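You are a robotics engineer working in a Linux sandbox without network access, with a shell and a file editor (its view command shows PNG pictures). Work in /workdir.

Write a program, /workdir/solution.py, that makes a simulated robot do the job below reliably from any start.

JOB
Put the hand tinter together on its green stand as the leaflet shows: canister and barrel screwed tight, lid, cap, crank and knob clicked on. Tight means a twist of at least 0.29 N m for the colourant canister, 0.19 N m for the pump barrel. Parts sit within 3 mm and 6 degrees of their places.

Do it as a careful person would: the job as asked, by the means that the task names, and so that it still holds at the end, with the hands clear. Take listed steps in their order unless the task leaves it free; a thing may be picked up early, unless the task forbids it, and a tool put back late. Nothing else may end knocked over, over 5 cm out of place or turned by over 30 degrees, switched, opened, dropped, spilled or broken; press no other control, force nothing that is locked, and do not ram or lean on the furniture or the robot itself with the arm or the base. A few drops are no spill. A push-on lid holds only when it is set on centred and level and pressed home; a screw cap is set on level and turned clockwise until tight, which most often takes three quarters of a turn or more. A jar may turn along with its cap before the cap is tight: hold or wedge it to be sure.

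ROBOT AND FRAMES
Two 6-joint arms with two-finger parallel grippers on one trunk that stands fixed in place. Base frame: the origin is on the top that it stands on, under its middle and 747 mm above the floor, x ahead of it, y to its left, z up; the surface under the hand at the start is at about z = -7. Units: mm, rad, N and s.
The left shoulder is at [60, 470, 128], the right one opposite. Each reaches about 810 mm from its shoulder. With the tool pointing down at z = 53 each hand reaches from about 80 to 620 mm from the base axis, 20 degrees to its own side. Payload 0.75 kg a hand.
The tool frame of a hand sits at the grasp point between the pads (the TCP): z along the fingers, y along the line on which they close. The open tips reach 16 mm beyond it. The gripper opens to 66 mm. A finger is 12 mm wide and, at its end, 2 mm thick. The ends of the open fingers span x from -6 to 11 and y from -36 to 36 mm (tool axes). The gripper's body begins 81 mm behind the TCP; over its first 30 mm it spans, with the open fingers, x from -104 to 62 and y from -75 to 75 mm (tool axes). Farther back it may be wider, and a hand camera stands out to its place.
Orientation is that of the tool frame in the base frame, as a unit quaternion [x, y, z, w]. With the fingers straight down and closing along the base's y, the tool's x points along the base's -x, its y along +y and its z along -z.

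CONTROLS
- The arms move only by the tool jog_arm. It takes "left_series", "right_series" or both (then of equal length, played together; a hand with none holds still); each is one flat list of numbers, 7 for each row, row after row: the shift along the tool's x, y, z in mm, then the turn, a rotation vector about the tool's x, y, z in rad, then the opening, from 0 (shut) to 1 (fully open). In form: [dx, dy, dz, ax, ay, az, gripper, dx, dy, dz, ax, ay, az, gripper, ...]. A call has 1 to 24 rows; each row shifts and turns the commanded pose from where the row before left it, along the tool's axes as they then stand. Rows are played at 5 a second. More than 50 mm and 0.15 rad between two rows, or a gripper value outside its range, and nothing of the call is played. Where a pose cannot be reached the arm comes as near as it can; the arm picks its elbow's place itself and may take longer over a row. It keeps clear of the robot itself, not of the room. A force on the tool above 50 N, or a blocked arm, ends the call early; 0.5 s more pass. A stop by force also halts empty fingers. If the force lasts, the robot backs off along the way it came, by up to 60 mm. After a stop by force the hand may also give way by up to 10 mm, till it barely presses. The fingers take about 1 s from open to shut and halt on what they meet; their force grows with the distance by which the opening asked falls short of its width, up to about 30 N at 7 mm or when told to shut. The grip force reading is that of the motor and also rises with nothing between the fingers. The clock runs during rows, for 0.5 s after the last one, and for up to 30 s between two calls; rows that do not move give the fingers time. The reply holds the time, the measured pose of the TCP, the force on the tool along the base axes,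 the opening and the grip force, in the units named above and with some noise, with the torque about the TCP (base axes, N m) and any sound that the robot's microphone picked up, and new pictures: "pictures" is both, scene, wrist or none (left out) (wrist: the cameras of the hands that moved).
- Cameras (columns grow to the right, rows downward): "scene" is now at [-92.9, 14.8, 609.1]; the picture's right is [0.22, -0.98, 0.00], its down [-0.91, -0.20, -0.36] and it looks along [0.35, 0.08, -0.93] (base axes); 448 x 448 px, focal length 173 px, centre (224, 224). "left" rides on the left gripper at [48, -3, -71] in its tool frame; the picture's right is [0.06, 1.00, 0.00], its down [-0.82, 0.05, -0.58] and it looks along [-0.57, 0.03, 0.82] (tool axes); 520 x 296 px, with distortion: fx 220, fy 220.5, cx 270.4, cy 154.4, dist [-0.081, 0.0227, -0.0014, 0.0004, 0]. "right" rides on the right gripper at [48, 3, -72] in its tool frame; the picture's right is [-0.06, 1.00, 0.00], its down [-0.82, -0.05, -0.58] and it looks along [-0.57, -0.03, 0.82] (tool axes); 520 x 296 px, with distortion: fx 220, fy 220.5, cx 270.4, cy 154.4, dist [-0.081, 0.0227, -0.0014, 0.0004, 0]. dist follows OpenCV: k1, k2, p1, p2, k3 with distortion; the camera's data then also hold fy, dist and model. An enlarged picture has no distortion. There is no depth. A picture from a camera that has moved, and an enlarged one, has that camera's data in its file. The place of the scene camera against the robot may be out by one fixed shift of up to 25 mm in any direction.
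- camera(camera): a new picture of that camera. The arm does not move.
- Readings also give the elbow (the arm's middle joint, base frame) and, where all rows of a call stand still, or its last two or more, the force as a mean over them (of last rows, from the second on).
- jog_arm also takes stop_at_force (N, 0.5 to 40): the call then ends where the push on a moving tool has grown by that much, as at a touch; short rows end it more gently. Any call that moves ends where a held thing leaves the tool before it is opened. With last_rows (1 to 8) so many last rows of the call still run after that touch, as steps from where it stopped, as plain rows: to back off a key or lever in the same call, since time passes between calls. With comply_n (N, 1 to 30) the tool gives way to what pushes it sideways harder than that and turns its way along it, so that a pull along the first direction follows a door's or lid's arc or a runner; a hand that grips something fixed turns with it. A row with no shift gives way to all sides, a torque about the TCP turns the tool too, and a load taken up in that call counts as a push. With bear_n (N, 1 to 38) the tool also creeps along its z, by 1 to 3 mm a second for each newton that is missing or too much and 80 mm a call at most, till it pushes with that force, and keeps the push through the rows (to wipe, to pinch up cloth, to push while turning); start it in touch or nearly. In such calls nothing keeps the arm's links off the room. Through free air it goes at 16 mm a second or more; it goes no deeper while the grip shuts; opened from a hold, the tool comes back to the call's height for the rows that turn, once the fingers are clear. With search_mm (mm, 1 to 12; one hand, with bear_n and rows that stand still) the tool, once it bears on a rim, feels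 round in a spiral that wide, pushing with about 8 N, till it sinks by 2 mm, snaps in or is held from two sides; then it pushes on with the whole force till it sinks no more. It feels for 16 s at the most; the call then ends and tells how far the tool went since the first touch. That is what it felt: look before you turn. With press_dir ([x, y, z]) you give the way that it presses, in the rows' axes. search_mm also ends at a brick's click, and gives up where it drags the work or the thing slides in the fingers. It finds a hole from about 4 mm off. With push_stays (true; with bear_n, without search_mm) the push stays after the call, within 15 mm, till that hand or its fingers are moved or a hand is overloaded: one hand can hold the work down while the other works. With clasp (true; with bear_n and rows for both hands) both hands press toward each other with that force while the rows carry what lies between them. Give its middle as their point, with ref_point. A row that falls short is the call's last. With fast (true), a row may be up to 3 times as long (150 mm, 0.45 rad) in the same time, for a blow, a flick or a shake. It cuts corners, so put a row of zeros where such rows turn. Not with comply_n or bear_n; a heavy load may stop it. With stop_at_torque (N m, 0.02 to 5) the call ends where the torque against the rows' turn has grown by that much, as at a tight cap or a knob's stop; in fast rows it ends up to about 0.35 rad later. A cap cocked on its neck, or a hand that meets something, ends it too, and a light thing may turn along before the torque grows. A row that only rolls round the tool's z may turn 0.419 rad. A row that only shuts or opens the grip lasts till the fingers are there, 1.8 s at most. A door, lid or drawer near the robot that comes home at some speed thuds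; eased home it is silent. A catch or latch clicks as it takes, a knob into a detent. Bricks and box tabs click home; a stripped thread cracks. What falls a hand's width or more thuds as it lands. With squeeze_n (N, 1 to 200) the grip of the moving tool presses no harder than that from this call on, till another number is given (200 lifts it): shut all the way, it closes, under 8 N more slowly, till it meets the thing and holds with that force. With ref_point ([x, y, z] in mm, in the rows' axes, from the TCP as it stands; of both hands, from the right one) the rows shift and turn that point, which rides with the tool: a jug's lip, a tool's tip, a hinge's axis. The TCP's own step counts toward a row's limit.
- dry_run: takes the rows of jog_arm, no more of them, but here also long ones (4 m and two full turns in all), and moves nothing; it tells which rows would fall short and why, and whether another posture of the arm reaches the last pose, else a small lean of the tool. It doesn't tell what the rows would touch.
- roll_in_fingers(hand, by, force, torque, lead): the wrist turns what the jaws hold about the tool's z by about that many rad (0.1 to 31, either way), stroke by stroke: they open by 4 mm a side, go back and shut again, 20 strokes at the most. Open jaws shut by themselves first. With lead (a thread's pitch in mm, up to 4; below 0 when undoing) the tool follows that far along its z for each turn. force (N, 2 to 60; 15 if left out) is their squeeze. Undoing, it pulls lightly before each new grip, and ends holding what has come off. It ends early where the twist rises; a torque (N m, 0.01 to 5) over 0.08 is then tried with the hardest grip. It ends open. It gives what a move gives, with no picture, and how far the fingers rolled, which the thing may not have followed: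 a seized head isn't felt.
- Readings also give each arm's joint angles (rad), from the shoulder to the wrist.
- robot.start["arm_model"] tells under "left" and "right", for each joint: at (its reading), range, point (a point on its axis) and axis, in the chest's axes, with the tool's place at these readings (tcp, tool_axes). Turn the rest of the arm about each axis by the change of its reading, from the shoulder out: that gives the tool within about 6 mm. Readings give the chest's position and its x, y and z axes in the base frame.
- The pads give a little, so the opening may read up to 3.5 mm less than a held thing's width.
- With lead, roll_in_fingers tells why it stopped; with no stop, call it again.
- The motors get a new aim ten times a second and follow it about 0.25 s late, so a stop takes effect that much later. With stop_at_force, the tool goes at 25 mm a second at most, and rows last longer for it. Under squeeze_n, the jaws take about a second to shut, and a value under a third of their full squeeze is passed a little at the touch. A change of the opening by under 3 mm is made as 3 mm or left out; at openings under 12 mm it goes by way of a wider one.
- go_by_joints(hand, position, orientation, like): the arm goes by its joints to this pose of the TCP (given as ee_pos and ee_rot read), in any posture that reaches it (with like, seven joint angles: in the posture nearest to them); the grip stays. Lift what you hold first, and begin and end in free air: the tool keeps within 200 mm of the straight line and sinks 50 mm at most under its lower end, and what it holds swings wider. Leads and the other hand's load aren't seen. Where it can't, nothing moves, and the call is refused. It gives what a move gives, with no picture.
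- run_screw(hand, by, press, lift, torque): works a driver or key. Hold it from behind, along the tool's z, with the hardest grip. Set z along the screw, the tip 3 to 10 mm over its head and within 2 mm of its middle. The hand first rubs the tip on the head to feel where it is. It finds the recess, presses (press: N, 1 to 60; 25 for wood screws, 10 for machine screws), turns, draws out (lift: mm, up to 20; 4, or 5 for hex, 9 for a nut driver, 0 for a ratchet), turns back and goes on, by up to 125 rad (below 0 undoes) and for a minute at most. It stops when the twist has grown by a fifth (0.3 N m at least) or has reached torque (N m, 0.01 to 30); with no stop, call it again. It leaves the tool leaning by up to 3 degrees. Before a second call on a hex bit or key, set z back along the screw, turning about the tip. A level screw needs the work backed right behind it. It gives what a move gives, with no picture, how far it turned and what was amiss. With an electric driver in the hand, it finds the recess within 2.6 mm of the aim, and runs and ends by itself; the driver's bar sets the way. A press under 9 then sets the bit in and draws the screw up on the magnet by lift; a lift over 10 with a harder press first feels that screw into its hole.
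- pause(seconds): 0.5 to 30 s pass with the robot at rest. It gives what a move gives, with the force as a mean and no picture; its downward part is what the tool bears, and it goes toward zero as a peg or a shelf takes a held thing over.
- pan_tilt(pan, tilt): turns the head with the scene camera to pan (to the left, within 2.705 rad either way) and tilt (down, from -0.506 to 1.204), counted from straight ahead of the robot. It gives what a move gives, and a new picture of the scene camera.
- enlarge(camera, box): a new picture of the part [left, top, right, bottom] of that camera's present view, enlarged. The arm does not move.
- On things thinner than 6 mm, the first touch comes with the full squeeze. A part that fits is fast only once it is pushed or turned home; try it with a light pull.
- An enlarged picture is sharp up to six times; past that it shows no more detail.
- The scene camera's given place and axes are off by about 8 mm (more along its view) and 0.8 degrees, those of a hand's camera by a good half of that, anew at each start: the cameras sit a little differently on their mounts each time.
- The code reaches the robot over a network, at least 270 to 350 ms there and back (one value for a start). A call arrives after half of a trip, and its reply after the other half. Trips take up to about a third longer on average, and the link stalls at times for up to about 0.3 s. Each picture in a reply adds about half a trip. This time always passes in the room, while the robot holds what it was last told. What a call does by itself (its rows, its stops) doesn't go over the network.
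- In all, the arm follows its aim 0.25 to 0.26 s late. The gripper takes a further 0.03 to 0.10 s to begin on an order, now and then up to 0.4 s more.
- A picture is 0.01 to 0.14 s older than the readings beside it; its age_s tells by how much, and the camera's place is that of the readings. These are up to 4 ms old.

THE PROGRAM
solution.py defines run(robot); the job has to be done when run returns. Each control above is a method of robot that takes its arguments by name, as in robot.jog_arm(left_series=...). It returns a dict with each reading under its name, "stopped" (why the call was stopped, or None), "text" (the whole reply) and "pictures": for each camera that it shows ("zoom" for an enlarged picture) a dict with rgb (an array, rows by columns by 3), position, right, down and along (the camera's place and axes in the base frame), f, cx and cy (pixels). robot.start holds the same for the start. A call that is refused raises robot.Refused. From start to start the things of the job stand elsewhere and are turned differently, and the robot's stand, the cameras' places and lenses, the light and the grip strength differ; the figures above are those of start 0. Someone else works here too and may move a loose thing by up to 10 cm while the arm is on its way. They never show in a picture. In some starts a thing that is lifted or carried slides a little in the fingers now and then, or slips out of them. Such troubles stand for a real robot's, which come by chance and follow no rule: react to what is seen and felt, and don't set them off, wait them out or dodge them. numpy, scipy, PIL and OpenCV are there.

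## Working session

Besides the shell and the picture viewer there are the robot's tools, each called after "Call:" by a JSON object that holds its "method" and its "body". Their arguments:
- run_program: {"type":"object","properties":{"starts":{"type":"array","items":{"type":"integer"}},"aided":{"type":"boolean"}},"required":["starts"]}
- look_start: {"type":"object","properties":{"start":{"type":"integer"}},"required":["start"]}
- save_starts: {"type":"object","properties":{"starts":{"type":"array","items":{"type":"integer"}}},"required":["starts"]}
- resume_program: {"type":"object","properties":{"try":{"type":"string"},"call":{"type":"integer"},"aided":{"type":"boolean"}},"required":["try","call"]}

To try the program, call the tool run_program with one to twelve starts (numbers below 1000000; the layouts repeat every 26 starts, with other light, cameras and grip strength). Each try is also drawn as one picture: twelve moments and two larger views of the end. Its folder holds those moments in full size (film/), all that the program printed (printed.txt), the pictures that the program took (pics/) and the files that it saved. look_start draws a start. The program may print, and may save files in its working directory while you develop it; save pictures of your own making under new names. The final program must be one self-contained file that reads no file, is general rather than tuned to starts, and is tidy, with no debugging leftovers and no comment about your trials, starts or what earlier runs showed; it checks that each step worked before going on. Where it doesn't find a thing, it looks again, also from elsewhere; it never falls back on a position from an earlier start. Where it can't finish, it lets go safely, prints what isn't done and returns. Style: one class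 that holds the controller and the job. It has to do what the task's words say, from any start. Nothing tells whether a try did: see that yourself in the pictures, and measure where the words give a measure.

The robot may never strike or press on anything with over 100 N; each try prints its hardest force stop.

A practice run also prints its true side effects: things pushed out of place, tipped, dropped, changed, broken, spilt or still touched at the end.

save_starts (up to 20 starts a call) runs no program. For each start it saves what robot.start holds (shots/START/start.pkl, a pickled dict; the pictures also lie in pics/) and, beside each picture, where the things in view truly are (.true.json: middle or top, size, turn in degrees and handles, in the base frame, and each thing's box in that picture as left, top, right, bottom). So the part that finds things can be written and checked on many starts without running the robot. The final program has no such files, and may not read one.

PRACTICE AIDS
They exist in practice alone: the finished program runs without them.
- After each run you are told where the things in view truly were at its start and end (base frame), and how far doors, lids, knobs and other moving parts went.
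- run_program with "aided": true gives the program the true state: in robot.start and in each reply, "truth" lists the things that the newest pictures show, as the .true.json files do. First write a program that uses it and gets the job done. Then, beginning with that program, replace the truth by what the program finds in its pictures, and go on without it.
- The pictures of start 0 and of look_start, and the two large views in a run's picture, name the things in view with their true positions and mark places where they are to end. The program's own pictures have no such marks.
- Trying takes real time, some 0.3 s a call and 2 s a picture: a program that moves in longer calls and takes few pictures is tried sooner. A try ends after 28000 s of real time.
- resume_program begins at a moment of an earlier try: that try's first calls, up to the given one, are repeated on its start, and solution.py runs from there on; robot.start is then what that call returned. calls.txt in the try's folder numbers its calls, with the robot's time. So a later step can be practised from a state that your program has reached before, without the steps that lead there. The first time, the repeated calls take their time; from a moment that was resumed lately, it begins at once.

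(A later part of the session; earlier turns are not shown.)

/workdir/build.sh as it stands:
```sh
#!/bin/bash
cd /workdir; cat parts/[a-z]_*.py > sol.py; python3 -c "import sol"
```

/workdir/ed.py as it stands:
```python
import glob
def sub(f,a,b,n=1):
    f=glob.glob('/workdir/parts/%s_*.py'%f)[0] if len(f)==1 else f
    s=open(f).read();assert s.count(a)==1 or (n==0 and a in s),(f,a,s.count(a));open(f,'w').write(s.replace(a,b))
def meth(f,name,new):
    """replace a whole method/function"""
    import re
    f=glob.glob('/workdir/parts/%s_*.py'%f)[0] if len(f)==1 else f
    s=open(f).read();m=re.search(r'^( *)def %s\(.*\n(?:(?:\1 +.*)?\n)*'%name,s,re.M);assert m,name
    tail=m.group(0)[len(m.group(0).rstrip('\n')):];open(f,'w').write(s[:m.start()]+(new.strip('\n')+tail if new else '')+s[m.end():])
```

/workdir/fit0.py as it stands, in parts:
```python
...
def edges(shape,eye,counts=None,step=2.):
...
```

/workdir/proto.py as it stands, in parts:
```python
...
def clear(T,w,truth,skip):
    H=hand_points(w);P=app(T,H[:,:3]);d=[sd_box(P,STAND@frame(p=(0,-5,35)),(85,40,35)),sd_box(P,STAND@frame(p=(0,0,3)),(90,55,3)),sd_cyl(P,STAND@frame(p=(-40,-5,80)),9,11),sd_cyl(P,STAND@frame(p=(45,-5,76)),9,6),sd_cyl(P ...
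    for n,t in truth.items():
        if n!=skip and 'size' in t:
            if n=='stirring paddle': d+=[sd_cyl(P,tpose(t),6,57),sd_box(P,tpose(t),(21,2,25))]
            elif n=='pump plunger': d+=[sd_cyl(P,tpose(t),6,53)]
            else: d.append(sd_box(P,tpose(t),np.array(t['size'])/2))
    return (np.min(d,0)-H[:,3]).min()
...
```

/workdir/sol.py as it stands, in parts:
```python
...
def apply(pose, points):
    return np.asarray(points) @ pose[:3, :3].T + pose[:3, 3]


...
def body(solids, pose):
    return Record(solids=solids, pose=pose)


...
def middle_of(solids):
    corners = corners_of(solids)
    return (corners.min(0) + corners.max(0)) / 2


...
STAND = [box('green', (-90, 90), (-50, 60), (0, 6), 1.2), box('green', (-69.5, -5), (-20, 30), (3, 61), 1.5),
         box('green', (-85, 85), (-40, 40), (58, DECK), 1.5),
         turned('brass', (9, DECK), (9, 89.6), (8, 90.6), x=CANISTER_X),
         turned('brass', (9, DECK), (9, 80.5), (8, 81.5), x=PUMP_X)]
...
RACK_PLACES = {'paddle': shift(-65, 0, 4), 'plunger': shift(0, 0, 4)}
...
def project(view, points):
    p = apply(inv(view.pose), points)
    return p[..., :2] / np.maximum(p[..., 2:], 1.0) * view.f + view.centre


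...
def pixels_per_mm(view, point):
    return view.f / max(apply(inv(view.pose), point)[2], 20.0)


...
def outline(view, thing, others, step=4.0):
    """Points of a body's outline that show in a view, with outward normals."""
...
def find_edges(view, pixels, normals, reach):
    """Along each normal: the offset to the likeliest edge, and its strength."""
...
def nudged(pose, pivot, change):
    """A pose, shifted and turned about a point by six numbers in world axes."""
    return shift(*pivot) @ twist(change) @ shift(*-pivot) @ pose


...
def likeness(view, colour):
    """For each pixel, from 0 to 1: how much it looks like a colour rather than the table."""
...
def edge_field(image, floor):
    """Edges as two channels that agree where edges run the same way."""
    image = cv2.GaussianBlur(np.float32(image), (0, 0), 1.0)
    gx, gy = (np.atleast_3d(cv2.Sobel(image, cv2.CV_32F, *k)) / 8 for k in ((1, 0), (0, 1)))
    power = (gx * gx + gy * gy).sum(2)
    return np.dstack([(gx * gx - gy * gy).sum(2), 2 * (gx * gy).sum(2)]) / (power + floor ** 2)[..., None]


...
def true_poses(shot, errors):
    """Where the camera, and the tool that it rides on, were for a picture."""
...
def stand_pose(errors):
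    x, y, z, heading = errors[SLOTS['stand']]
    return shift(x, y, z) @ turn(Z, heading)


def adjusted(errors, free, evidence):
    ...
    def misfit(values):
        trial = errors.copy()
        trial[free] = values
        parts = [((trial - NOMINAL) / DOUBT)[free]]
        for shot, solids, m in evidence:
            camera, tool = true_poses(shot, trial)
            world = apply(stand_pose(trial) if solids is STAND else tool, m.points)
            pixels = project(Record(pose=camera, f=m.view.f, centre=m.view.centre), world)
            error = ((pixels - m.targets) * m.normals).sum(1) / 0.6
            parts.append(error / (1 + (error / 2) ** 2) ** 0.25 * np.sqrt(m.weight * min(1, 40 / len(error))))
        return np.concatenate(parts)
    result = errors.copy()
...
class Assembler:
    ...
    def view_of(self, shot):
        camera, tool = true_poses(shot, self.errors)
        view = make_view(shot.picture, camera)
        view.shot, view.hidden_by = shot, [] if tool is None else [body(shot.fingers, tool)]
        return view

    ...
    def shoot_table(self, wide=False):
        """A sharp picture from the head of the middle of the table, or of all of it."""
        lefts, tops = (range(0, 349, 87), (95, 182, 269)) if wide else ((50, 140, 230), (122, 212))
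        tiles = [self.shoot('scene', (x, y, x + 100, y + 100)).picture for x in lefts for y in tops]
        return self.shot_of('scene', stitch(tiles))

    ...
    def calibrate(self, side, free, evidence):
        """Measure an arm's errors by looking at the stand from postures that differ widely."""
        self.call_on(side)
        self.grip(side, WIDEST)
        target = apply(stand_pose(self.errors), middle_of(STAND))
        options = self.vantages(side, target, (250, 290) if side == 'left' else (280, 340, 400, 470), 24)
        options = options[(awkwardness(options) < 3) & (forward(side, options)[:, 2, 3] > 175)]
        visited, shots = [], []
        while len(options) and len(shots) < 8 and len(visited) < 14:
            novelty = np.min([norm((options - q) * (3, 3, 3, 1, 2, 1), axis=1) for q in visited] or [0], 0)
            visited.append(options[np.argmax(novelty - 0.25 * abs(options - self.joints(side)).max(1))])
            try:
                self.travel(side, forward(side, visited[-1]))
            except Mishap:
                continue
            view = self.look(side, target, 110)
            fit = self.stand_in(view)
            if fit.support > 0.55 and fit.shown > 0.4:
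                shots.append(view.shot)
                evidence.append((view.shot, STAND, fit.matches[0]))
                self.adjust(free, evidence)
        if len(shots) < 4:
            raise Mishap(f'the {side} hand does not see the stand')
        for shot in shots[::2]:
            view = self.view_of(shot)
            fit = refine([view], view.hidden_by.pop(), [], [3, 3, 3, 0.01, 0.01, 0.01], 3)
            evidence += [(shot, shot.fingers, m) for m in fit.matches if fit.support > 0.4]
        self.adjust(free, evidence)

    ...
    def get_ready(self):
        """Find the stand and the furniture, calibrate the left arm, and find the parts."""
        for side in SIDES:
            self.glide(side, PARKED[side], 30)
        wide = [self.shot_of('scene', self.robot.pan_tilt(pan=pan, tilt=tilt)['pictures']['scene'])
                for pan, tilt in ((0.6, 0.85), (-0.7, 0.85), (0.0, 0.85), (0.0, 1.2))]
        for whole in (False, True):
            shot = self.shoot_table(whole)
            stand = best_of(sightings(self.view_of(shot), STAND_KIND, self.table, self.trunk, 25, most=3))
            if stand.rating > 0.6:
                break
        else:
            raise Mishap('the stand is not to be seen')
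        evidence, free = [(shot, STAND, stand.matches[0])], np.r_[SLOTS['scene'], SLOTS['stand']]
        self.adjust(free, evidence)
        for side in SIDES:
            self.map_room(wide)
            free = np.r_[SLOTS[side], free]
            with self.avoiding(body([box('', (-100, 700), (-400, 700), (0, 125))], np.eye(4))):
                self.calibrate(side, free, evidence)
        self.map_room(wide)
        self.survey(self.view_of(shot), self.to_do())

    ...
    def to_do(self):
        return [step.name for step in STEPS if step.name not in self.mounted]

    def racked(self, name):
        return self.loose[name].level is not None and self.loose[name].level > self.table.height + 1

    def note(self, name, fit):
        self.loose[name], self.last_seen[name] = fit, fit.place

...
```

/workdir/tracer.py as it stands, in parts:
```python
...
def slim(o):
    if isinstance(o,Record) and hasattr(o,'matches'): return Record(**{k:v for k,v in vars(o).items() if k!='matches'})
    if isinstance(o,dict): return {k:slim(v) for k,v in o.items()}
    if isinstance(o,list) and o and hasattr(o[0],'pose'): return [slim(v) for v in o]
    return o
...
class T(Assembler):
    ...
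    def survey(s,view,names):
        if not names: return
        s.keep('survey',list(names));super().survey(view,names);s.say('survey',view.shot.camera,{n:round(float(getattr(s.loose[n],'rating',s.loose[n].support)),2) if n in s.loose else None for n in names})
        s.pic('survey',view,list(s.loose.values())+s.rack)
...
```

```bash
cd /workdir && cat parts/c_*.py parts/d_*.py
```

```text
# ---------------------------------------------------------------- pictures

def given_pose(picture):
    """The camera's pose as the robot states it."""
    u, _, v = np.linalg.svd(np.array([picture[k] for k in ('right', 'down', 'along')]).T)
    return frame(u @ v, picture['position'])


def make_view(picture, pose):
    rgb = picture['rgb']
    return Record(rgb=rgb, tone=16 * np.sqrt(rgb.astype(np.float32) + 4), pose=pose, maps={},
                  f=picture['f'], centre=np.array([picture['cx'], picture['cy']]) - 0.5,
                  size=np.array(rgb.shape[1::-1]), hidden_by=[])


def stitch(pictures):
    """One picture from overlapping enlargements of the same view."""
    f = max(p['f'] for p in pictures)
    corners = np.array([(np.array([(0, 0), p['rgb'].shape[1::-1]]) - (p['cx'], p['cy'])) * f / p['f'] for p in pictures])
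    low, total = corners[:, 0].min(0), 0
    size = np.int32(corners[:, 1].max(0) - low).tolist()
    for p, corner in zip(pictures, corners[:, 0]):
        fade = np.outer(*(np.hanning(n) + 1e-3 for n in p['rgb'].shape[:2]))
        warp = np.c_[np.eye(2) * f / p['f'], corner - low + (f / p['f'] - 1) / 2]
        total = total + cv2.warpAffine(np.float32(np.dstack([p['rgb'] * fade[..., None], fade])), warp, size)
    return {**pictures[0], 'rgb': np.uint8(total[..., :3] / (total[..., 3:] + 1e-12)), 'f': f, 'cx': -low[0], 'cy': -low[1]}


def project(view, points):
    p = apply(inv(view.pose), points)
    return p[..., :2] / np.maximum(p[..., 2:], 1.0) * view.f + view.centre


def rays_of(view, pixels):
    return unit(np.c_[(pixels - view.centre) / view.f, np.ones(len(pixels))] @ view.pose[:3, :3].T)


def pixels_per_mm(view, point):
    return view.f / max(apply(inv(view.pose), point)[2], 20.0)


def in_picture(view, pixels, margin=3):
    return np.all((pixels > margin) & (pixels < view.size - 1 - margin), axis=-1)


def outline(view, thing, others, step=4.0):
    """Points of a body's outline that show in a view, with outward normals."""
    eye, bodies = view.pose[:3, 3], [*map(opaque, (thing, *others)), *view.hidden_by]
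    points, normals, total = [np.zeros((0, 3))], [np.zeros((0, 2))], 0
    for s in thing.solids:
        flat = project(view, apply(thing.pose, s.corners))
        ring = cv2.convexHull(flat.astype(np.float32), returnPoints=False)[:, 0]
        side = flat[np.roll(ring, -1)] - flat[ring]
        ends = np.r_[0, np.cumsum(norm(side, axis=1))]
        at = np.arange(step / 2, ends[-1], max(step, ends[-1] / 400))
        i = np.searchsorted(ends, at) - 1
        share = ((at - ends[i]) / (ends[i + 1] - ends[i]))[:, None]
        p = s.corners[ring[i]] * (1 - share) + s.corners[np.roll(ring, -1)[i]] * share
        n = unit(side[i, ::-1] * [1, -1])
        world = apply(thing.pose, p)
        pixels, far = project(view, world), norm(world - eye, axis=1)
        beyond = rays_of(view, pixels + 2 * n)
        depth, colour = cast(bodies[:1], eye, beyond, skip=s)
        own = (colour != s.colour) & (depth > far - 1.5)
        total += own.sum()
        own &= in_picture(view, pixels)
        for way in (beyond, rays_of(view, pixels - 2 * n)):
            depth, colour = cast(bodies[1:], eye, way[own])
            own[own] = (colour != s.colour) & (depth > far[own] - 1.5)
        points.append(p[own])
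        normals.append(n[own])
    points = np.vstack(points)
    return Record(points=points, normals=np.vstack(normals), shown=len(points) / max(total, 1))


def find_edges(view, pixels, normals, reach):
    """Along each normal: the offset to the likeliest edge, and its strength."""
    step = 0.5 if reach < 8 else 1.0
    offsets = np.arange(-reach - 3, reach + 3.01, step)
    profile = 0
    for aside in (-1.5, 0, 1.5):
        p = (pixels + aside * normals[:, ::-1] * [1, -1])[:, None] + normals[:, None] * offsets[:, None]
        profile = profile + cv2.remap(view.tone, p.astype(np.float32), None, cv2.INTER_LINEAR,
                                      borderMode=cv2.BORDER_REPLICATE) / 3
    slope = norm(gaussian_filter1d(profile, 1 / step, axis=1, order=1), axis=2) / step
    inner, at = slope[:, 1:-1], offsets[1:-1]
    peaks = (inner > slope[:, :-2]) & (inner >= slope[:, 2:]) & (abs(at) <= reach)
    merit = peaks * np.sqrt(inner) * np.exp(-0.5 * (at / reach) ** 2)
    best = merit.argmax(1)
    a, b, c = (slope[np.arange(len(best)), best + k] for k in range(3))
    return at[best] + step * (a - c) / (2 * np.minimum(a - 2 * b + c, -1e-6)), b * peaks.any(1)


def nudged(pose, pivot, change):
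    """A pose, shifted and turned about a point by six numbers in world axes."""
    return shift(*pivot) @ twist(change) @ shift(*-pivot) @ pose


def refine(views, thing, others, spread, reach):
    """Fit a body's outline to the edges in some views.

    spread is how far each of the six freedoms may be off, reach how far (mm) the edges may be
    from where the present pose puts them. A seventh freedom takes up how blur swells an outline.
    The fit's support is the share of its outline that lies on edges; in all_round, every direction
    of the outline counts alike, so that the ends of a long thing weigh as much as its sides.
    """
    pivot, change, pose = apply(thing.pose, middle_of(thing.solids)), np.zeros(7), thing.pose
    prior = np.diag(1 / np.square([*spread, max(0.12, 0.3 / pixels_per_mm(views[0], pivot))]))
    for share in (1, 0.7, 0.45, 0.25, 0.12, 0):
        matches = []
        for view in views:
            seen = outline(view, body(thing.solids, pose), others)
            if len(seen.points) < 8:
                continue
            scale = pixels_per_mm(view, pivot)
            width = max(2.5, 0.5 * scale, share * reach * scale)
            pixels = project(view, apply(pose, seen.points))
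            offset, strength = find_edges(view, pixels, seen.normals, width)
            matches.append(Record(view=view, **vars(seen), strength=strength, width=width, scale=scale,
                                  targets=pixels + offset[:, None] * seen.normals))
        if not matches:
            return Record(solids=thing.solids, pose=thing.pose, support=0.0, all_round=0.0, shown=0.0, strain=0.0,
                          matches=[])
        for _ in range(3):
            stiffness, pull = prior.copy(), -prior @ change
            for m in matches:
                world = apply(pose, m.points)
                pixels = project(m.view, world)
                m.error = ((m.targets - pixels) * m.normals).sum(1) - change[6] * m.scale
                by_shift = np.stack([((project(m.view, world + 0.01 * a) - pixels) * m.normals).sum(1)
                                     for a in (X, Y, Z)], 1) / 0.01
                rate = np.c_[by_shift, np.cross(world - pivot - change[:3], by_shift), np.full(len(world), m.scale)]
                m.weight = np.minimum(m.strength / 6, 1) / (1 + (m.error / (0.3 * m.width)) ** 2) ** 2
                weight = m.weight * min(1, (10 + 30 * share) / len(world)) / (0.25 * m.width) ** 2
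                stiffness += rate.T @ (rate * weight[:, None])
                pull += rate.T @ (m.error * weight)
            change = change + np.linalg.solve(stiffness, pull)
            pose = nudged(thing.pose, pivot, change[:6])
    agree = np.concatenate([np.clip(m.strength / 3 - 0.4, 0, 1) * np.exp(-(m.error / (0.45 * m.width)) ** 2)
                            for m in matches])
    normals = np.vstack([m.normals for m in matches])
    crowd = 2 + np.exp(12 * (normals @ normals.T - 1)).sum(1)
    return Record(solids=thing.solids, pose=pose, support=agree.mean(), all_round=np.average(agree, weights=1 / crowd),
                  shown=max(m.shown for m in matches), strain=change @ prior @ change, matches=matches)


LOOK_ALIKE = [(('brass', 'yellow'), ('brass', 'yellow', 'wood', 'steel')), (('black',), ('green',)),
              (('grey', 'white'), ('grey', 'white', 'black', 'clear', 'steel')), (('red',), ('wood',))]


def ramp(value, low, high):
    return np.clip((value - low) / (high - low), 0, 1)


def paint(view, bodies, shade):
    """A picture of the bodies, each solid filled with shade(solid), the nearest on top."""
    canvas = np.zeros(view.size[::-1], np.uint8)
    eye = view.pose[:3, 3]
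    order = sorted(((norm(apply(b.pose, s.middle) - eye), i, j) for i, b in enumerate(bodies)
                    for j, s in enumerate(b.solids)), reverse=True)
    for _, i, j in order:
        s = bodies[i].solids[j]
        world = apply(bodies[i].pose, s.corners)
        if ((world - eye) @ view.pose[:3, 2]).max() > 1:
            flat = np.clip(project(view, world), -1e5, 1e5)
            cv2.fillConvexPoly(canvas, cv2.convexHull(np.int32(flat * 16)), shade(s), shift=4)
    return canvas


def colour_features(view):
    rgb = cv2.GaussianBlur(view.rgb.astype(np.float32), (0, 0), 0.8) + 4
    hue, saturation, value = cv2.split(cv2.cvtColor(rgb, cv2.COLOR_RGB2HSV))
    warmth = np.log((rgb[..., 0] + rgb[..., 1]) / 2 / rgb[..., 2])
    tint = np.log(rgb[..., 0] / rgb[..., 1])
    wood = (saturation > 0.15) & (value > 50) & (abs(hue - 35) < 35)
    if wood.mean() < 0.05:
        wood = value > 0
    table = Record(**{k: np.median(a[wood]) for k, a in (('warmth', warmth), ('tint', tint), ('value', value))})
    return Record(hue=hue, saturation=saturation, bright=value / table.value, warmth=warmth, tint=tint, table=table)


def likeness(view, colour):
    """For each pixel, from 0 to 1: how much it looks like a colour rather than the table."""
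    if 'features' not in view.maps:
        view.maps['features'] = colour_features(view)
    if colour not in view.maps:
        c = view.maps['features']

        def hue(middle, half):
            return ramp(abs((c.hue - middle + 180) % 360 - 180), half + 12, half)
        warm = c.warmth / max(c.table.warmth, 0.2)
        view.maps[colour] = np.float32({
            'green': lambda: hue(140, 35) * ramp(c.saturation, 0.08, 0.2),
            'teal': lambda: hue(188, 18) * ramp(c.saturation, 0.25, 0.4),
            'blue': lambda: hue(220, 22) * ramp(c.saturation, 0.25, 0.45),
            'red': lambda: hue(0, 22) * ramp(c.tint - c.table.tint, 0.25, 0.5),
            'yellow': lambda: hue(48, 16) * ramp(c.warmth - c.table.warmth, 0.2, 0.5),
            'brass': lambda: hue(44, 16) * ramp(c.warmth - c.table.warmth, 0.2, 0.5),
            'black': lambda: ramp(c.bright, 0.55, 0.35) * ramp(c.saturation, 0.55, 0.35),
            'grey': lambda: ramp(warm, 0.5, 0.25) * ramp(c.saturation, 0.35, 0.25) * ramp(c.bright, 0.35, 0.5),
            'white': lambda: ramp(warm, 0.7, 0.4) * ramp(c.saturation, 0.35, 0.25) * ramp(c.bright, 0.6, 0.85),
        }[colour]())
    return view.maps[colour]


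def part_of(view, low, high, scale):
    """The view of a rectangle of a picture, scaled."""
    size = np.maximum(np.int32((high - low) * scale), 2)
    warp = np.c_[np.eye(2) * scale, -low * scale]

    def cut(image):
        image = cv2.GaussianBlur(image, (0, 0), 0.4 / scale) if scale < 0.8 else image
        return cv2.warpAffine(image, warp, tuple(size.tolist()), borderMode=cv2.BORDER_CONSTANT)
    return Record(pose=view.pose, f=view.f * scale, centre=(view.centre - low) * scale, size=size, cut=cut)


def edge_field(image, floor):
    """Edges as two channels that agree where edges run the same way."""
    image = cv2.GaussianBlur(np.float32(image), (0, 0), 1.0)
    gx, gy = (np.atleast_3d(cv2.Sobel(image, cv2.CV_32F, *k)) / 8 for k in ((1, 0), (0, 1)))
    power = (gx * gx + gy * gy).sum(2)
    return np.dstack([(gx * gx - gy * gy).sum(2), 2 * (gx * gy).sum(2)]) / (power + floor ** 2)[..., None]


def on_level(view, pixels, height):
    """Where the rays through some pixels meet a level plane."""
    eye, rays = view.pose[:3, 3], rays_of(view, np.atleast_2d(pixels))
    return eye + rays * ((height - eye[2]) / np.minimum(rays[:, 2], -1e-3))[:, None]


def spots(view, colour, size, level, free):
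    """The pixels at the middle of patches of a colour, about size mm across, clearest first."""
    scale = pixels_per_mm(view, on_level(view, view.size / 2, level)[0])
    small = part_of(view, np.zeros(2), view.size, min(1.0, 8 / (size * scale)))
    width = size * scale * small.f / view.f
    patch = small.cut(likeness(view, colour) * free)
    merit = cv2.GaussianBlur(patch, (0, 0), 0.35 * width, borderType=cv2.BORDER_CONSTANT)
    merit -= 0.7 * cv2.GaussianBlur(patch, (0, 0), 1.2 * width, borderType=cv2.BORDER_CONSTANT)
    peaks = (merit == cv2.dilate(merit, np.ones((int(width) | 1,) * 2))) & (merit > 0.1)
    return np.argwhere(peaks)[np.argsort(-merit[peaks]), ::-1] * view.f / small.f


def guesses(view, kind, pixel, level, free, rounds=3):
    """The likeliest distinct poses of a thing that rests near a pixel."""
    span = 2 * norm(corners_of(kind.solids) - middle_of(kind.solids), axis=1).max()
    scale = pixels_per_mm(view, on_level(view, pixel, level + kind.patch / 2)[0])
    small = part_of(view, pixel - 1.25 * span * scale, pixel + 1.25 * span * scale,
                    min(1.5, max(50 / span, 14 / kind.patch) / scale))
    unhidden = small.cut(free)
    field = np.dstack([small.cut((2 * likeness(view, kind.colour) - 1) * free),
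                       edge_field(small.cut(view.tone), 2.0) * cv2.erode(unhidden, np.ones((5, 5)))[..., None]])
    key = middle_of([s for s in kind.solids if s.colour == kind.colour])
    found = []
    for rest in kind.rests:
        pose = shift(0, 0, level) @ rest
        height = apply(pose, key)[2]
        pose = shift(*on_level(view, pixel, height)[0] - apply(pose, key)) @ pose
        labels = paint(small, [body(kind.solids, pose)], lambda s: 200 if s.colour == kind.colour else 100)
        x, y, w, h = cv2.boundingRect(cv2.dilate(labels, np.ones((7, 7))))
        labels = labels[y:y + h, x:x + w]
        if labels.max(initial=0) < 200 or labels.min() == 200:
            continue
        edges = edge_field(labels, 15.0)
        template = np.dstack([(labels == 200) / (labels == 200).sum(), 1.5 * edges / (norm(edges, axis=2).sum() + 1e-6)])
        _, merit, _, corner = cv2.minMaxLoc(cv2.matchTemplate(field, np.float32(template), cv2.TM_CCORR))
        place = on_level(view, pixel + (np.array(corner) - (x, y)) * view.f / small.f, height)[0]
        found.append((merit, shift(*place - apply(pose, key)) @ pose))
    distinct = []
    for _, pose in sorted(found, key=lambda g: -g[0]):
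        if len(distinct) < 3 and all(angle_between(pose, other) > 25 * DEG for other in distinct):
            distinct.append(pose)
    better = project(view, apply(distinct[0], key)) if distinct else pixel
    if rounds > 1 and norm(better - pixel) > 0.025 * view.f and in_picture(view, better):
        return guesses(view, kind, better, level, free, rounds - 1)
    return distinct


def unmasked(view, colour, others, table):
    """For each pixel: 0 beyond the table and where a known thing might be mistaken for the colour, else 1."""
    alike = next((group for group in LOOK_ALIKE if colour in group[0]), ((), ()))[1]
    masks = [body([s for s in b.solids if s.colour in (colour, *alike, 'teal') or b.solids is LEAFLET], b.pose)
             for b in others]
    mask = paint(view, masks + view.hidden_by, lambda s: 1)
    if table.rim is not None:
        grid = np.stack(np.meshgrid(*np.linspace(0, view.size, 60).T), -1).reshape(-1, 2)
        beyond = [inset(table, point) < -30 for point in on_level(view, grid, min(table.height + 20, view.pose[2, 3] - 5))]
        mask |= cv2.resize(np.uint8(beyond).reshape(60, 60), view.size.tolist())
    return np.float32(cv2.dilate(mask, np.ones((5, 5))) == 0) * (view.rgb.max(2) > 0)


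def contrast(view, thing, colour, others):
    """How much more the thing has its colour than what lies round it."""
    flat = project(view, apply(thing.pose, corners_of([s for s in thing.solids if s.colour == colour])))
    margin = 0.2 * np.ptp(flat, axis=0).mean()
    grid = np.meshgrid(*np.linspace(flat.min(0) - margin, flat.max(0) + margin, 28).T)
    pixels = np.stack(grid, -1).reshape(-1, 2)
    pixels = pixels[in_picture(view, pixels)]
    eye, rays = view.pose[:3, 3], rays_of(view, pixels)
    depth, own = cast([opaque(thing)], eye, rays)
    other, _ = cast([*map(opaque, others), *view.hidden_by], eye, rays)
    like = likeness(view, colour)[tuple(np.int32(pixels + 0.5).T[::-1])]
    first = cast([thing], eye, rays)[1]
    through, direct, outside = (like[where].sum() / (where.sum() + 5) for where in (
        (own == colour) & (depth < other + 3), (first == colour) & (depth < other + 3), (first == '') & np.isinf(other)))
    return max(through, direct) - outside


def rated(view, kind, fit, others, expected=None):
    """The fit, with its middle and a rating that is near 1 where the thing truly is.

    Near the place where it is expected its colour counts less. Upside down is less likely.
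    """
    fit.place = apply(fit.pose, middle_of(fit.solids))
    needed = (-0.3, 0.4) if expected is not None and norm(fit.place - expected) < 25 else (0, 0.65)
    fit.rating = ((fit.support + fit.all_round) / 2 / kind.usual * ramp(contrast(view, fit, kind.colour, others), *needed)
                  * ramp(fit.shown, 0.1, 0.5) * (0.88 if fit.pose[2, 2] < -0.9 else 1))
    return fit


def best_of(fits):
    return max(fits, key=lambda fit: fit.rating * (1 + fit.shown), default=Record(rating=0.0, shown=0.0))


def sighting(view, kind, pixel, level, others, free, doubt, expected=None):
    """The best fit of a thing that rests near a pixel, on a level known within doubt."""
    fits = []
    for pose in guesses(view, kind, pixel, level, free):
        reach = max(3.5, 0.1 * kind.patch, 3 / pixels_per_mm(view, pose[:3, 3]))
        spin = 0.001 if kind.is_round and abs(pose[2, 2]) > 0.99 else 0.15
        fit = refine([view], body(kind.solids, pose), others, [8 + doubt, 8 + doubt, doubt, 0.01, 0.01, spin], reach)
        fit.level = level
        fits.append(rated(view, kind, fit, others, expected))
    return best_of(fits)


def levels_at(view, pixel, table, others):
    """The heights on which a thing at a pixel may rest: the table, or a flat top that is seen there."""
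    eye, ray = view.pose[:3, 3], rays_of(view, pixel[None])
    depth, _ = cast([b for b in others if b.solids is STAND or b.solids is RACK], eye, ray)
    height = eye[2] + ray[0, 2] * depth[0] - table
    return [table] + [table + top for top in (6, 20, DECK) if abs(height - top) < 6]


def sightings(view, kind, table, others, doubt, most):
    """The fits of a thing at the clearest patches of its colour on the table."""
    free = unmasked(view, kind.colour, others, table)
    pixels = [pixel for pixel in spots(view, kind.colour, kind.patch, table.height, free)
              if table.rim is None or inset(table, on_level(view, pixel, table.height + 20)[0]) > -25]
    return [sighting(view, kind, pixel, level, others, free, doubt)
            for pixel in pixels[:most] for level in levels_at(view, pixel, table.height, others)]


def inset(table, point):
    """How far a point lies inside the table's rim."""
    return cv2.pointPolygonTest(table.rim, (float(point[0]), float(point[1])), True)


def table_rim(view, height, near):
    """The outline of the table: the patch that has the colour of the ground round a point."""
    c = colour_features(view)
    ring = near * (1, 1, 0) + turned('', (150, height), (200, height + 1)).corners
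    at = tuple(np.int32(np.clip(project(view, ring), 0, view.size - 1)).T[::-1])
    warmth, tint, bright = (np.median(a[at]) for a in (c.warmth, c.tint, c.bright))
    mask = (abs(c.warmth - warmth) < 0.06 + 0.2 * warmth) & (abs(c.tint - tint) < 0.1) & (c.bright > 0.5 * bright)
    _, labels = cv2.connectedComponents(cv2.morphologyEx(np.uint8(mask), cv2.MORPH_OPEN, np.ones((5, 5))))
    pixels = np.argwhere(labels == np.bincount(labels[at], labels[at] > 0).argmax())[:, ::-1]
    return cv2.convexHull(np.float32(np.clip(on_level(view, pixels, height)[:, :2], -900, 900)))


def patches(view, colour, least):
    """The outlines of the patches of a colour that cover at least so many pixels."""
    mask = cv2.morphologyEx(np.uint8(likeness(view, colour) > 0.5), cv2.MORPH_CLOSE, np.ones((5, 5)))
    rings = cv2.findContours(mask, cv2.RETR_EXTERNAL, cv2.CHAIN_APPROX_SIMPLE)[0]
    return [ring for ring in rings if cv2.contourArea(ring) > least]


def leaflets(view, table, others):
    """The leaflets in a wide view. Their print is painted over, so that only their rims count."""
    rgb = cv2.fillPoly(view.rgb.copy(), patches(view, 'white', 400), (255, 255, 255))
    blank = make_view(dict(rgb=rgb, f=view.f, cx=view.centre[0] + 0.5, cy=view.centre[1] + 0.5), view.pose)
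    return [fit for fit in sightings(blank, LEAFLET_KIND, table, others, 8, most=6)
            if fit.rating > 0.4 and abs(fit.place[:2]).max() < 850]


def heaps(view, table):
    """Bodies that enclose the heaps of cloth in a wide view."""
    rims = [on_level(view, cv2.convexHull(ring)[:, 0], table) for ring in patches(view, 'teal', 300)]
    rims = [rim for rim in rims if np.ptp(rim, axis=0).max() < 600]
    nearer = [rim + (view.pose[:3, 3] - rim) * 40 / (view.pose[2, 3] - table) for rim in rims]
    return [body([solid('teal', np.vstack([rim, top, (top + top.mean(0)) / 2 + 75 * Z]))], np.eye(4))
            for rim, top in zip(rims, nearer)]
```

```bash
cd /workdir && cat parts/a_*.py
```

```text
"""Assemble the hand tinter on its stand, in the order of its leaflet.

Every thing is modelled as a few coloured convex solids. The same models serve
to find things in pictures, to measure them by their outlines, and to keep the
hands clear of them. Units are mm, rad, N and s.
"""
import re
from contextlib import contextmanager, suppress
from functools import lru_cache
from itertools import groupby, product
from types import SimpleNamespace as Record

import cv2
import numpy as np
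from numpy.linalg import inv, norm
from scipy.ndimage import gaussian_filter1d
from scipy.optimize import least_squares
from scipy.spatial import ConvexHull, cKDTree
from scipy.spatial.transform import Rotation

DEG = np.pi / 180
X, Y, Z = np.eye(3)


# ---------------------------------------------------------------- poses

def frame(rotation=np.eye(3), position=(0, 0, 0)):
    pose = np.eye(4)
    pose[:3, :3], pose[:3, 3] = rotation, position
    return pose


def shift(*position):
    return frame(position=position)


def turn(axis, angle):
    """The pose that turns about a unit axis through the origin; many angles give many poses."""
    x, y, z = axis
    k = np.array([[0, -z, y, 0], [z, 0, -x, 0], [-y, x, 0, 0], [0, 0, 0, 0]])
    angle = np.asarray(angle)[..., None, None]
    return np.eye(4) + np.sin(angle) * k + (1 - np.cos(angle)) * (k @ k)


def twist(vector):
    """The pose of six numbers: a shift and a rotation vector."""
    return frame(Rotation.from_rotvec(vector[3:]).as_matrix(), vector[:3])


def untwist(pose):
    return np.r_[pose[:3, 3], Rotation.from_matrix(pose[:3, :3]).as_rotvec()]


def apply(pose, points):
    return np.asarray(points) @ pose[:3, :3].T + pose[:3, 3]


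def unit(vector):
    return vector / np.maximum(norm(vector, axis=-1, keepdims=True), 1e-9)


def angle_between(a, b):
    return np.arccos(np.clip(((a[:3, :3] * b[:3, :3]).sum() - 1) / 2, -1, 1))


def between(start, end, step, angle=0.1):
    """Poses along a straight line, at most step and angle apart, without the first."""
    way, spin = end[:3, 3] - start[:3, 3], untwist(inv(start) @ end)[3:]
    shares = np.linspace(0, 1, int(max(norm(way) / step, norm(spin) / angle)) + 2)[1:]
    poses = start @ turn(unit(spin), norm(spin) * shares)
    poses[:, :3, 3] += shares[:, None] * way
    return poses


def pointing(heading, tilt=0.0, roll=0.0):
    """A tool that points down, raised by tilt toward heading, then rolled."""
    return turn(Z, heading) @ turn(Y, np.pi - tilt) @ turn(Z, roll)


# ---------------------------------------------------------------- solids

def solid(colour, points):
    hull = ConvexHull(points)
    corners = hull.points[hull.vertices]
    middle = (corners.min(0) + corners.max(0)) / 2
    return Record(colour=colour, corners=corners, middle=middle,
                  radius=norm(corners - middle, axis=1).max(),
                  planes=np.unique(hull.equations.round(5), axis=0))


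def turned(colour, *profile, x=0.0):
    """A solid of revolution from (radius, height) pairs."""
    angles = np.linspace(0, 2 * np.pi, 36, endpoint=False)
    return solid(colour, [(x + r * np.cos(a), r * np.sin(a), z)
                          for r, z in profile for a in angles])


def box(colour, xs, ys, zs, bevel=0.0):
    insets = bevel * (1 - np.eye(3))
    return solid(colour, [(x, y, z) for i, j, k in insets for x in (xs[0] + i, xs[1] - i)
                          for y in (ys[0] + j, ys[1] - j) for z in (zs[0] + k, zs[1] - k)])


def moved(solids, pose):
    return [solid(s.colour, apply(pose, s.corners)) for s in solids]


def body(solids, pose):
    return Record(solids=solids, pose=pose)


def opaque(thing):
    return body([s for s in thing.solids if s.colour != 'clear'], thing.pose)


def corners_of(solids):
    return np.vstack([s.corners for s in solids])


def middle_of(solids):
    corners = corners_of(solids)
    return (corners.min(0) + corners.max(0)) / 2


def size_of(solids):
    return norm(np.ptp(corners_of(solids), axis=0))


def cast(bodies, eye, rays, skip=None):
    """How far each ray runs to the first solid, and that solid's colour."""
    depth = np.full(len(rays), np.inf)
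    colour = np.full(len(rays), '', object)
    for b in bodies:
        start, ways = apply(inv(b.pose), eye), rays @ b.pose[:3, :3]
        for s in b.solids:
            gap = s.middle - start
            near = np.flatnonzero(gap @ gap - (ways @ gap) ** 2 < s.radius ** 2)
            if s is skip or not len(near):
                continue
            slope = ways[near] @ s.planes[:, :3].T + 1e-12
            run = -(s.planes[:, :3] @ start + s.planes[:, 3]) / slope
            enter = np.where(slope < 0, run, -np.inf).max(1)
            leave = np.where(slope > 0, run, np.inf).min(1)
            first = (0 < enter) & (enter < leave) & (enter < depth[near])
            depth[near[first]], colour[near[first]] = enter[first], s.colour
    return depth, colour


def clearance(balls, bodies, enough=25.0):
    """For each set of balls (x, y, z, radius), the least gap to some bodies."""
    points, radii = balls.reshape(-1, 4)[:, :3], balls.reshape(-1, 4)[:, 3]
    gaps = np.full(len(points), float(enough))
    if not len(points):
        return np.zeros(0)
    low, high = points.T - radii - enough, points.T + radii + enough
    least, most = low.min(1), high.max(1)
    for b in bodies:
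        for s in b.solids:
            corners = apply(b.pose, s.corners)
            first, last = corners.min(0), corners.max(0)
            if np.all(first < most) and np.all(last > least):
                near = np.flatnonzero(((first[:, None] < high) & (last[:, None] > low)).all(0))
                planes = s.planes @ inv(b.pose)
                outside = (points[near] @ planes[:, :3].T + planes[:, 3]).max(1)
                gaps[near] = np.minimum(gaps[near], outside - radii[near])
    return gaps.reshape(balls.shape[:-1]).min(-1)


def placed(poses, balls):
    """The same balls at each of many poses."""
    points = balls[:, :3] @ np.swapaxes(poses[..., :3, :3], -1, -2) + poses[..., None, :3, 3]
    return np.concatenate([points, np.broadcast_to(balls[:, 3:], points.shape[:-1] + (1,))], -1)


def skin(solids):
    """Small balls spread over some solids."""
    points = []
    for s in solids:
        corners = s.corners[::max(1, len(s.corners) // 30)]
        low, high = s.corners[:, 2].min(), s.corners[:, 2].max()
        points += [corners] + [corners[::2] * (1, 1, 0) + z * Z for z in np.arange(low + 14, high - 5, 14)]
    return np.c_[np.vstack(points), np.ones(sum(map(len, points)))]
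```

```bash
cd /workdir && sed -i 's/except End as e/except (End,Mishap) as e/' t15.py && ./py t15.py 2>&1 | grep -v -E "survey| plan |search" | cut -c1-400
```

```text
py (12, 8)
sol (95, 50)
log (135, 52)
it is not to be seen
{'arm_balls': (2, 261), 'clearance': (14, 261), 'stitch': (83, 115), 'make_view': (59, 113), 'unmasked': (17, 241), 'colour_features': (93, 153), 'likeness': (93, 153), 'spots': (93, 153), 'cast': (2, 262), 'guesses': (32, 212), 'refine': (0, 261)} (497, 61) 498
{'clearance': (58, 64), 'grasps_of': (30, 38), 'arm_balls': (35, 40)} (450, 61) 507
```

```bash
cd /workdir && cp -r parts /tmp/parts_bak && cat > /tmp/e.py <<'E'
from ed import *
import glob,re
meth('c','refine','''
def refine(view, thing, others, spread, reach):
    """Fit a body's outline to the edges in a view.

    spread is how far each of the six freedoms may be off, reach how far (mm) the edges may be
    from where the present pose puts them. A seventh freedom takes up how blur swells an outline.
    The fit's support is the share of its outline that lies on edges; in all_round, every direction
    of the outline counts alike, so that the ends of a long thing weigh as much as its sides.
    """
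    pivot, change, pose = apply(thing.pose, middle_of(thing.solids)), np.zeros(7), thing.pose
    scale = pixels_per_mm(view, pivot)
    prior = np.diag(1 / np.square([*spread, max(0.12, 0.3 / scale)]))
    for share in (1, 0.7, 0.45, 0.25, 0.12, 0):
        seen = outline(view, body(thing.solids, pose), others)
        if len(seen.points) < 8:
            return Record(solids=thing.solids, pose=thing.pose, support=0.0, all_round=0.0, shown=0.0)
        normals, width = seen.normals, max(2.5, 0.5 * scale, share * reach * scale)
        pixels = project(view, apply(pose, seen.points))
        offset, strength = find_edges(view, pixels, normals, width)
        seen.targets = pixels + offset[:, None] * normals
        for _ in range(3):
            world = apply(pose, seen.points)
            pixels = project(view, world)
            error = ((seen.targets - pixels) * normals).sum(1) - change[6] * scale
            by_shift = np.stack([((project(view, world + 0.01 * a) - pixels) * normals).sum(1) for a in (X, Y, Z)], 1) / 0.01
            rate = np.c_[by_shift, np.cross(world - pivot - change[:3], by_shift), np.full(len(world), scale)]
            seen.weight = np.minimum(strength / 6, 1) / (1 + (error / (0.3 * width)) ** 2) ** 2
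            weight = seen.weight * min(1, (10 + 30 * share) / len(world)) / (0.25 * width) ** 2
            change = change + np.linalg.solve(prior + rate.T @ (rate * weight[:, None]),
                                              rate.T @ (error * weight) - prior @ change)
            pose = nudged(thing.pose, pivot, change[:6])
    agree = np.clip(strength / 3 - 0.4, 0, 1) * np.exp(-(error / (0.45 * width)) ** 2)
    crowd = 2 + np.exp(12 * (normals @ normals.T - 1)).sum(1)
    return Record(solids=thing.solids, pose=pose, support=agree.mean(), all_round=np.average(agree, weights=1 / crowd),
                  shown=seen.shown, edges=Record(f=view.f, centre=view.centre, **vars(seen)))
''')
for f in glob.glob('parts/*.py'):
    s=open(f).read();open(f,'w').write(s.replace('refine([view],','refine(view,'))
sub('g','fit.matches[0]))','fit.edges))')
sub('g','stand.matches[0])]','stand.edges)]')
sub('g',"""            evidence += [(shot, shot.fingers, m) for m in fit.matches if fit.support > 0.4]
""","""            if fit.support > 0.4:
                evidence.append((shot, shot.fingers, fit.edges))
""")
sub('f',"""        for shot, solids, m in evidence:
            camera, tool = true_poses(shot, trial)
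            world = apply(stand_pose(trial) if solids is STAND else tool, m.points)
            pixels = project(Record(pose=camera, f=m.view.f, centre=m.view.centre), world)
            error = ((pixels - m.targets) * m.normals).sum(1) / 0.6
            parts.append(error / (1 + (error / 2) ** 2) ** 0.25 * np.sqrt(m.weight * min(1, 40 / len(error))))
""","""        for shot, solids, edges in evidence:
            camera, tool = true_poses(shot, trial)
            world = apply(stand_pose(trial) if solids is STAND else tool, edges.points)
            pixels = project(Record(pose=camera, f=edges.f, centre=edges.centre), world)
            error = ((pixels - edges.targets) * edges.normals).sum(1) / 0.6
            parts.append(error / (1 + (error / 2) ** 2) ** 0.25 * np.sqrt(edges.weight * min(1, 40 / len(error))))
""")
meth('c','make_view','''
def make_view(picture, pose):
    rgb, tones = picture['rgb'], 16 * np.sqrt(np.arange(256, dtype=np.float32) + 4)
    return Record(rgb=rgb, tone=cv2.LUT(np.uint8(rgb), tones), pose=pose, maps={},
                  f=picture['f'], centre=np.array([picture['cx'], picture['cy']]) - 0.5,
                  size=np.array(rgb.shape[1::-1]), hidden_by=[])
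''')
meth('c','stitch','''
def stitch(pictures):
    """One picture from overlapping enlargements of the same view."""
    f = max(p['f'] for p in pictures)
    corners = np.array([(np.array([(0, 0), p['rgb'].shape[1::-1]]) - (p['cx'], p['cy'])) * f / p['f'] for p in pictures])
    low = corners[:, 0].min(0)
    size = np.int32(corners[:, 1].max(0) - low).tolist()
    fade = np.outer(*(np.hanning(n) + 1e-3 for n in pictures[0]['rgb'].shape[:2]))
    warps = [np.c_[np.eye(2) * f / p['f'], corner - low + (f / p['f'] - 1) / 2] for p, corner in zip(pictures, corners[:, 0])]

    def blend(layers):
        return sum(cv2.warpAffine(np.float32(layer * fade), warp, size) for layer, warp in zip(layers, warps))
    total = blend(np.ones(len(warps))) + 1e-12
    rgb = np.dstack([np.uint8(blend(p['rgb'][..., channel] for p in pictures) / total) for channel in range(3)])
    return {**pictures[0], 'rgb': rgb, 'f': f, 'cx': -low[0], 'cy': -low[1]}
''')
meth('d','colour_features','''
def colour_features(view):
    rgb = cv2.GaussianBlur(np.add(view.rgb, 4, dtype=np.float32), (0, 0), 0.8)
    warmth = np.float16(np.log((rgb[..., 0] + rgb[..., 1]) / 2 / rgb[..., 2]))
    tint = np.float16(np.log(rgb[..., 0] / rgb[..., 1]))
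    hue, saturation, value = map(np.float16, np.moveaxis(cv2.cvtColor(rgb, cv2.COLOR_RGB2HSV, dst=rgb), 2, 0))
    wood = (saturation > 0.15) & (value > 50) & (abs(hue - 35) < 35)
    if wood.mean() < 0.05:
        wood = value > 0
    table = Record(**{k: float(np.median(a[wood])) for k, a in (('warmth', warmth), ('tint', tint), ('value', value))})
    return Record(hue=hue, saturation=saturation, bright=value / table.value, warmth=warmth, tint=tint, table=table)
''')
sub('d',"view.maps[colour] = np.float32({","view.maps[colour] = {")
sub('d',"""        }[colour]())
    return view.maps[colour]""","""        }[colour]()
    return view.maps[colour]""")
sub('d',"like = likeness(view, colour)[tuple(np.int32(pixels + 0.5).T[::-1])]","like = np.float32(likeness(view, colour)[tuple(np.int32(pixels + 0.5).T[::-1])])")
meth('d','part_of','''
def part_of(view, low, high, scale):
    """The view of a rectangle of a picture, scaled. Its cut takes what an image has within its window."""
    size = np.maximum(np.int32((high - low) * scale), 2)
    first = np.int32(np.clip(low - 3 / scale, 0, view.size - 1))
    last = np.int32(np.clip(high + 3 / scale, first + 1, view.size))
    warp = np.c_[np.eye(2) * scale, (first - low) * scale]

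    def cut(image):
        image = cv2.GaussianBlur(image, (0, 0), 0.4 / scale) if scale < 0.8 else image
        return cv2.warpAffine(image, warp, tuple(size.tolist()), borderMode=cv2.BORDER_CONSTANT)
    return Record(pose=view.pose, f=view.f * scale, centre=(view.centre - low) * scale, size=size, cut=cut,
                  window=np.s_[first[1]:last[1], first[0]:last[0]])
''')
sub('d',"""    unhidden = small.cut(free)
    field = np.dstack([small.cut((2 * likeness(view, kind.colour) - 1) * free),
                       edge_field(small.cut(view.tone), 2.0) * cv2.erode(unhidden, np.ones((5, 5)))[..., None]])
""","""    unhidden, like, tone = (image[small.window] for image in (free, likeness(view, kind.colour), view.tone))
    field = np.dstack([small.cut((2 * like - 1) * unhidden),
                       edge_field(small.cut(tone), 2.0) * cv2.erode(small.cut(unhidden), np.ones((5, 5)))[..., None]])
""")
meth('a','clearance','''
def clearance(balls, bodies, enough=25.0):
    """For each set of balls (x, y, z, radius), the least gap to some bodies."""
    points, radii = balls.reshape(-1, 4)[:, :3], balls.reshape(-1, 4)[:, 3]
    gaps = np.full(len(points), float(enough))
    if not len(points):
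        return np.zeros(0)
    low, high = points.T - radii - enough, points.T + radii + enough
    least, most = low.min(1), high.max(1)
    for b in bodies:
        for s in b.solids:
            corners = apply(b.pose, s.corners)
            first, last = corners.min(0), corners.max(0)
            if np.all(first < most) and np.all(last > least):
                near = np.flatnonzero(((first[:, None] < high) & (last[:, None] > low)).all(0))
                planes = s.planes @ inv(b.pose)
                for some in np.array_split(near, len(near) // 4000 + 1):
                    outside = (points[some] @ planes[:, :3].T + planes[:, 3]).max(1)
                    gaps[some] = np.minimum(gaps[some], outside - radii[some])
    return gaps.reshape(balls.shape[:-1]).min(-1)
''')
meth('g','racked','''
    def racked(self, name):
        level = self.loose[name].level
        return name in RACK_PLACES and level is not None and abs(level - self.table.height - RACK_PLACES[name][2, 3]) < 1
''')
sub('g',"""        for whole in (False, True):
            known, view = dict(self.loose), self.view_of(self.shoot_table(whole))
            self.survey(view, self.to_do())
""","""        for whole in (False, True):
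            known, view = dict(self.loose), self.view_of(self.shoot_table(whole))
            self.survey(view, self.to_do())
            view.maps.clear()
""")
sub('tracer.py',"""hasattr(o,'matches'): return Record(**{k:v for k,v in vars(o).items() if k!='matches'})""","""hasattr(o,'edges'): return Record(**{k:v for k,v in vars(o).items() if k!='edges'})""")
E
./py t15.py 2>&1 | grep -E "survey scene" | cut -c1-200; ./py /tmp/e.py; ./build.sh; grep -n "matches\|strain" parts/*.py; time ./py t15.py 2>&1 | grep -v -E "survey left| plan |search" | cut -c1-400
```

```text
 413 t848 survey scene {'valve': None, 'barrel': 1.06, 'plunger': 0.87, 'cap': 1.06, 'collar': 0.95, 'knob': 1.08}
 428 t848 survey scene {'valve': None, 'barrel': 1.02, 'plunger': 0.91, 'cap': 1.07, 'collar': 0.97, 'knob': 1.07}
py (12, 8)
sol (95, 50)
log (136, 52)
 413 t848 survey scene {'valve': None, 'barrel': 1.06, 'plunger': 0.87, 'cap': 1.06, 'collar': 0.95, 'knob': 1.08}
 428 t848 survey scene {'valve': None, 'barrel': 1.02, 'plunger': 0.91, 'cap': 1.07, 'collar': 0.97, 'knob': 1.07}
it is not to be seen
{'arm_balls': (2, 81), 'clearance': (6, 83), 'stitch': (36, 68), 'make_view': (29, 66), 'unmasked': (17, 129), 'colour_features': (64, 90), 'likeness': (64, 90), 'spots': (64, 90), 'cast': (2, 80), 'guesses': (7, 119), 'refine': (0, 144)} (253, 61) 349
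{'clearance': (39, 68), 'grasps_of': (12, 40), 'arm_balls': (35, 40)} (343, 61) 353
real	1m18.375s
user	1m28.012s
sys	0m0.380s
```

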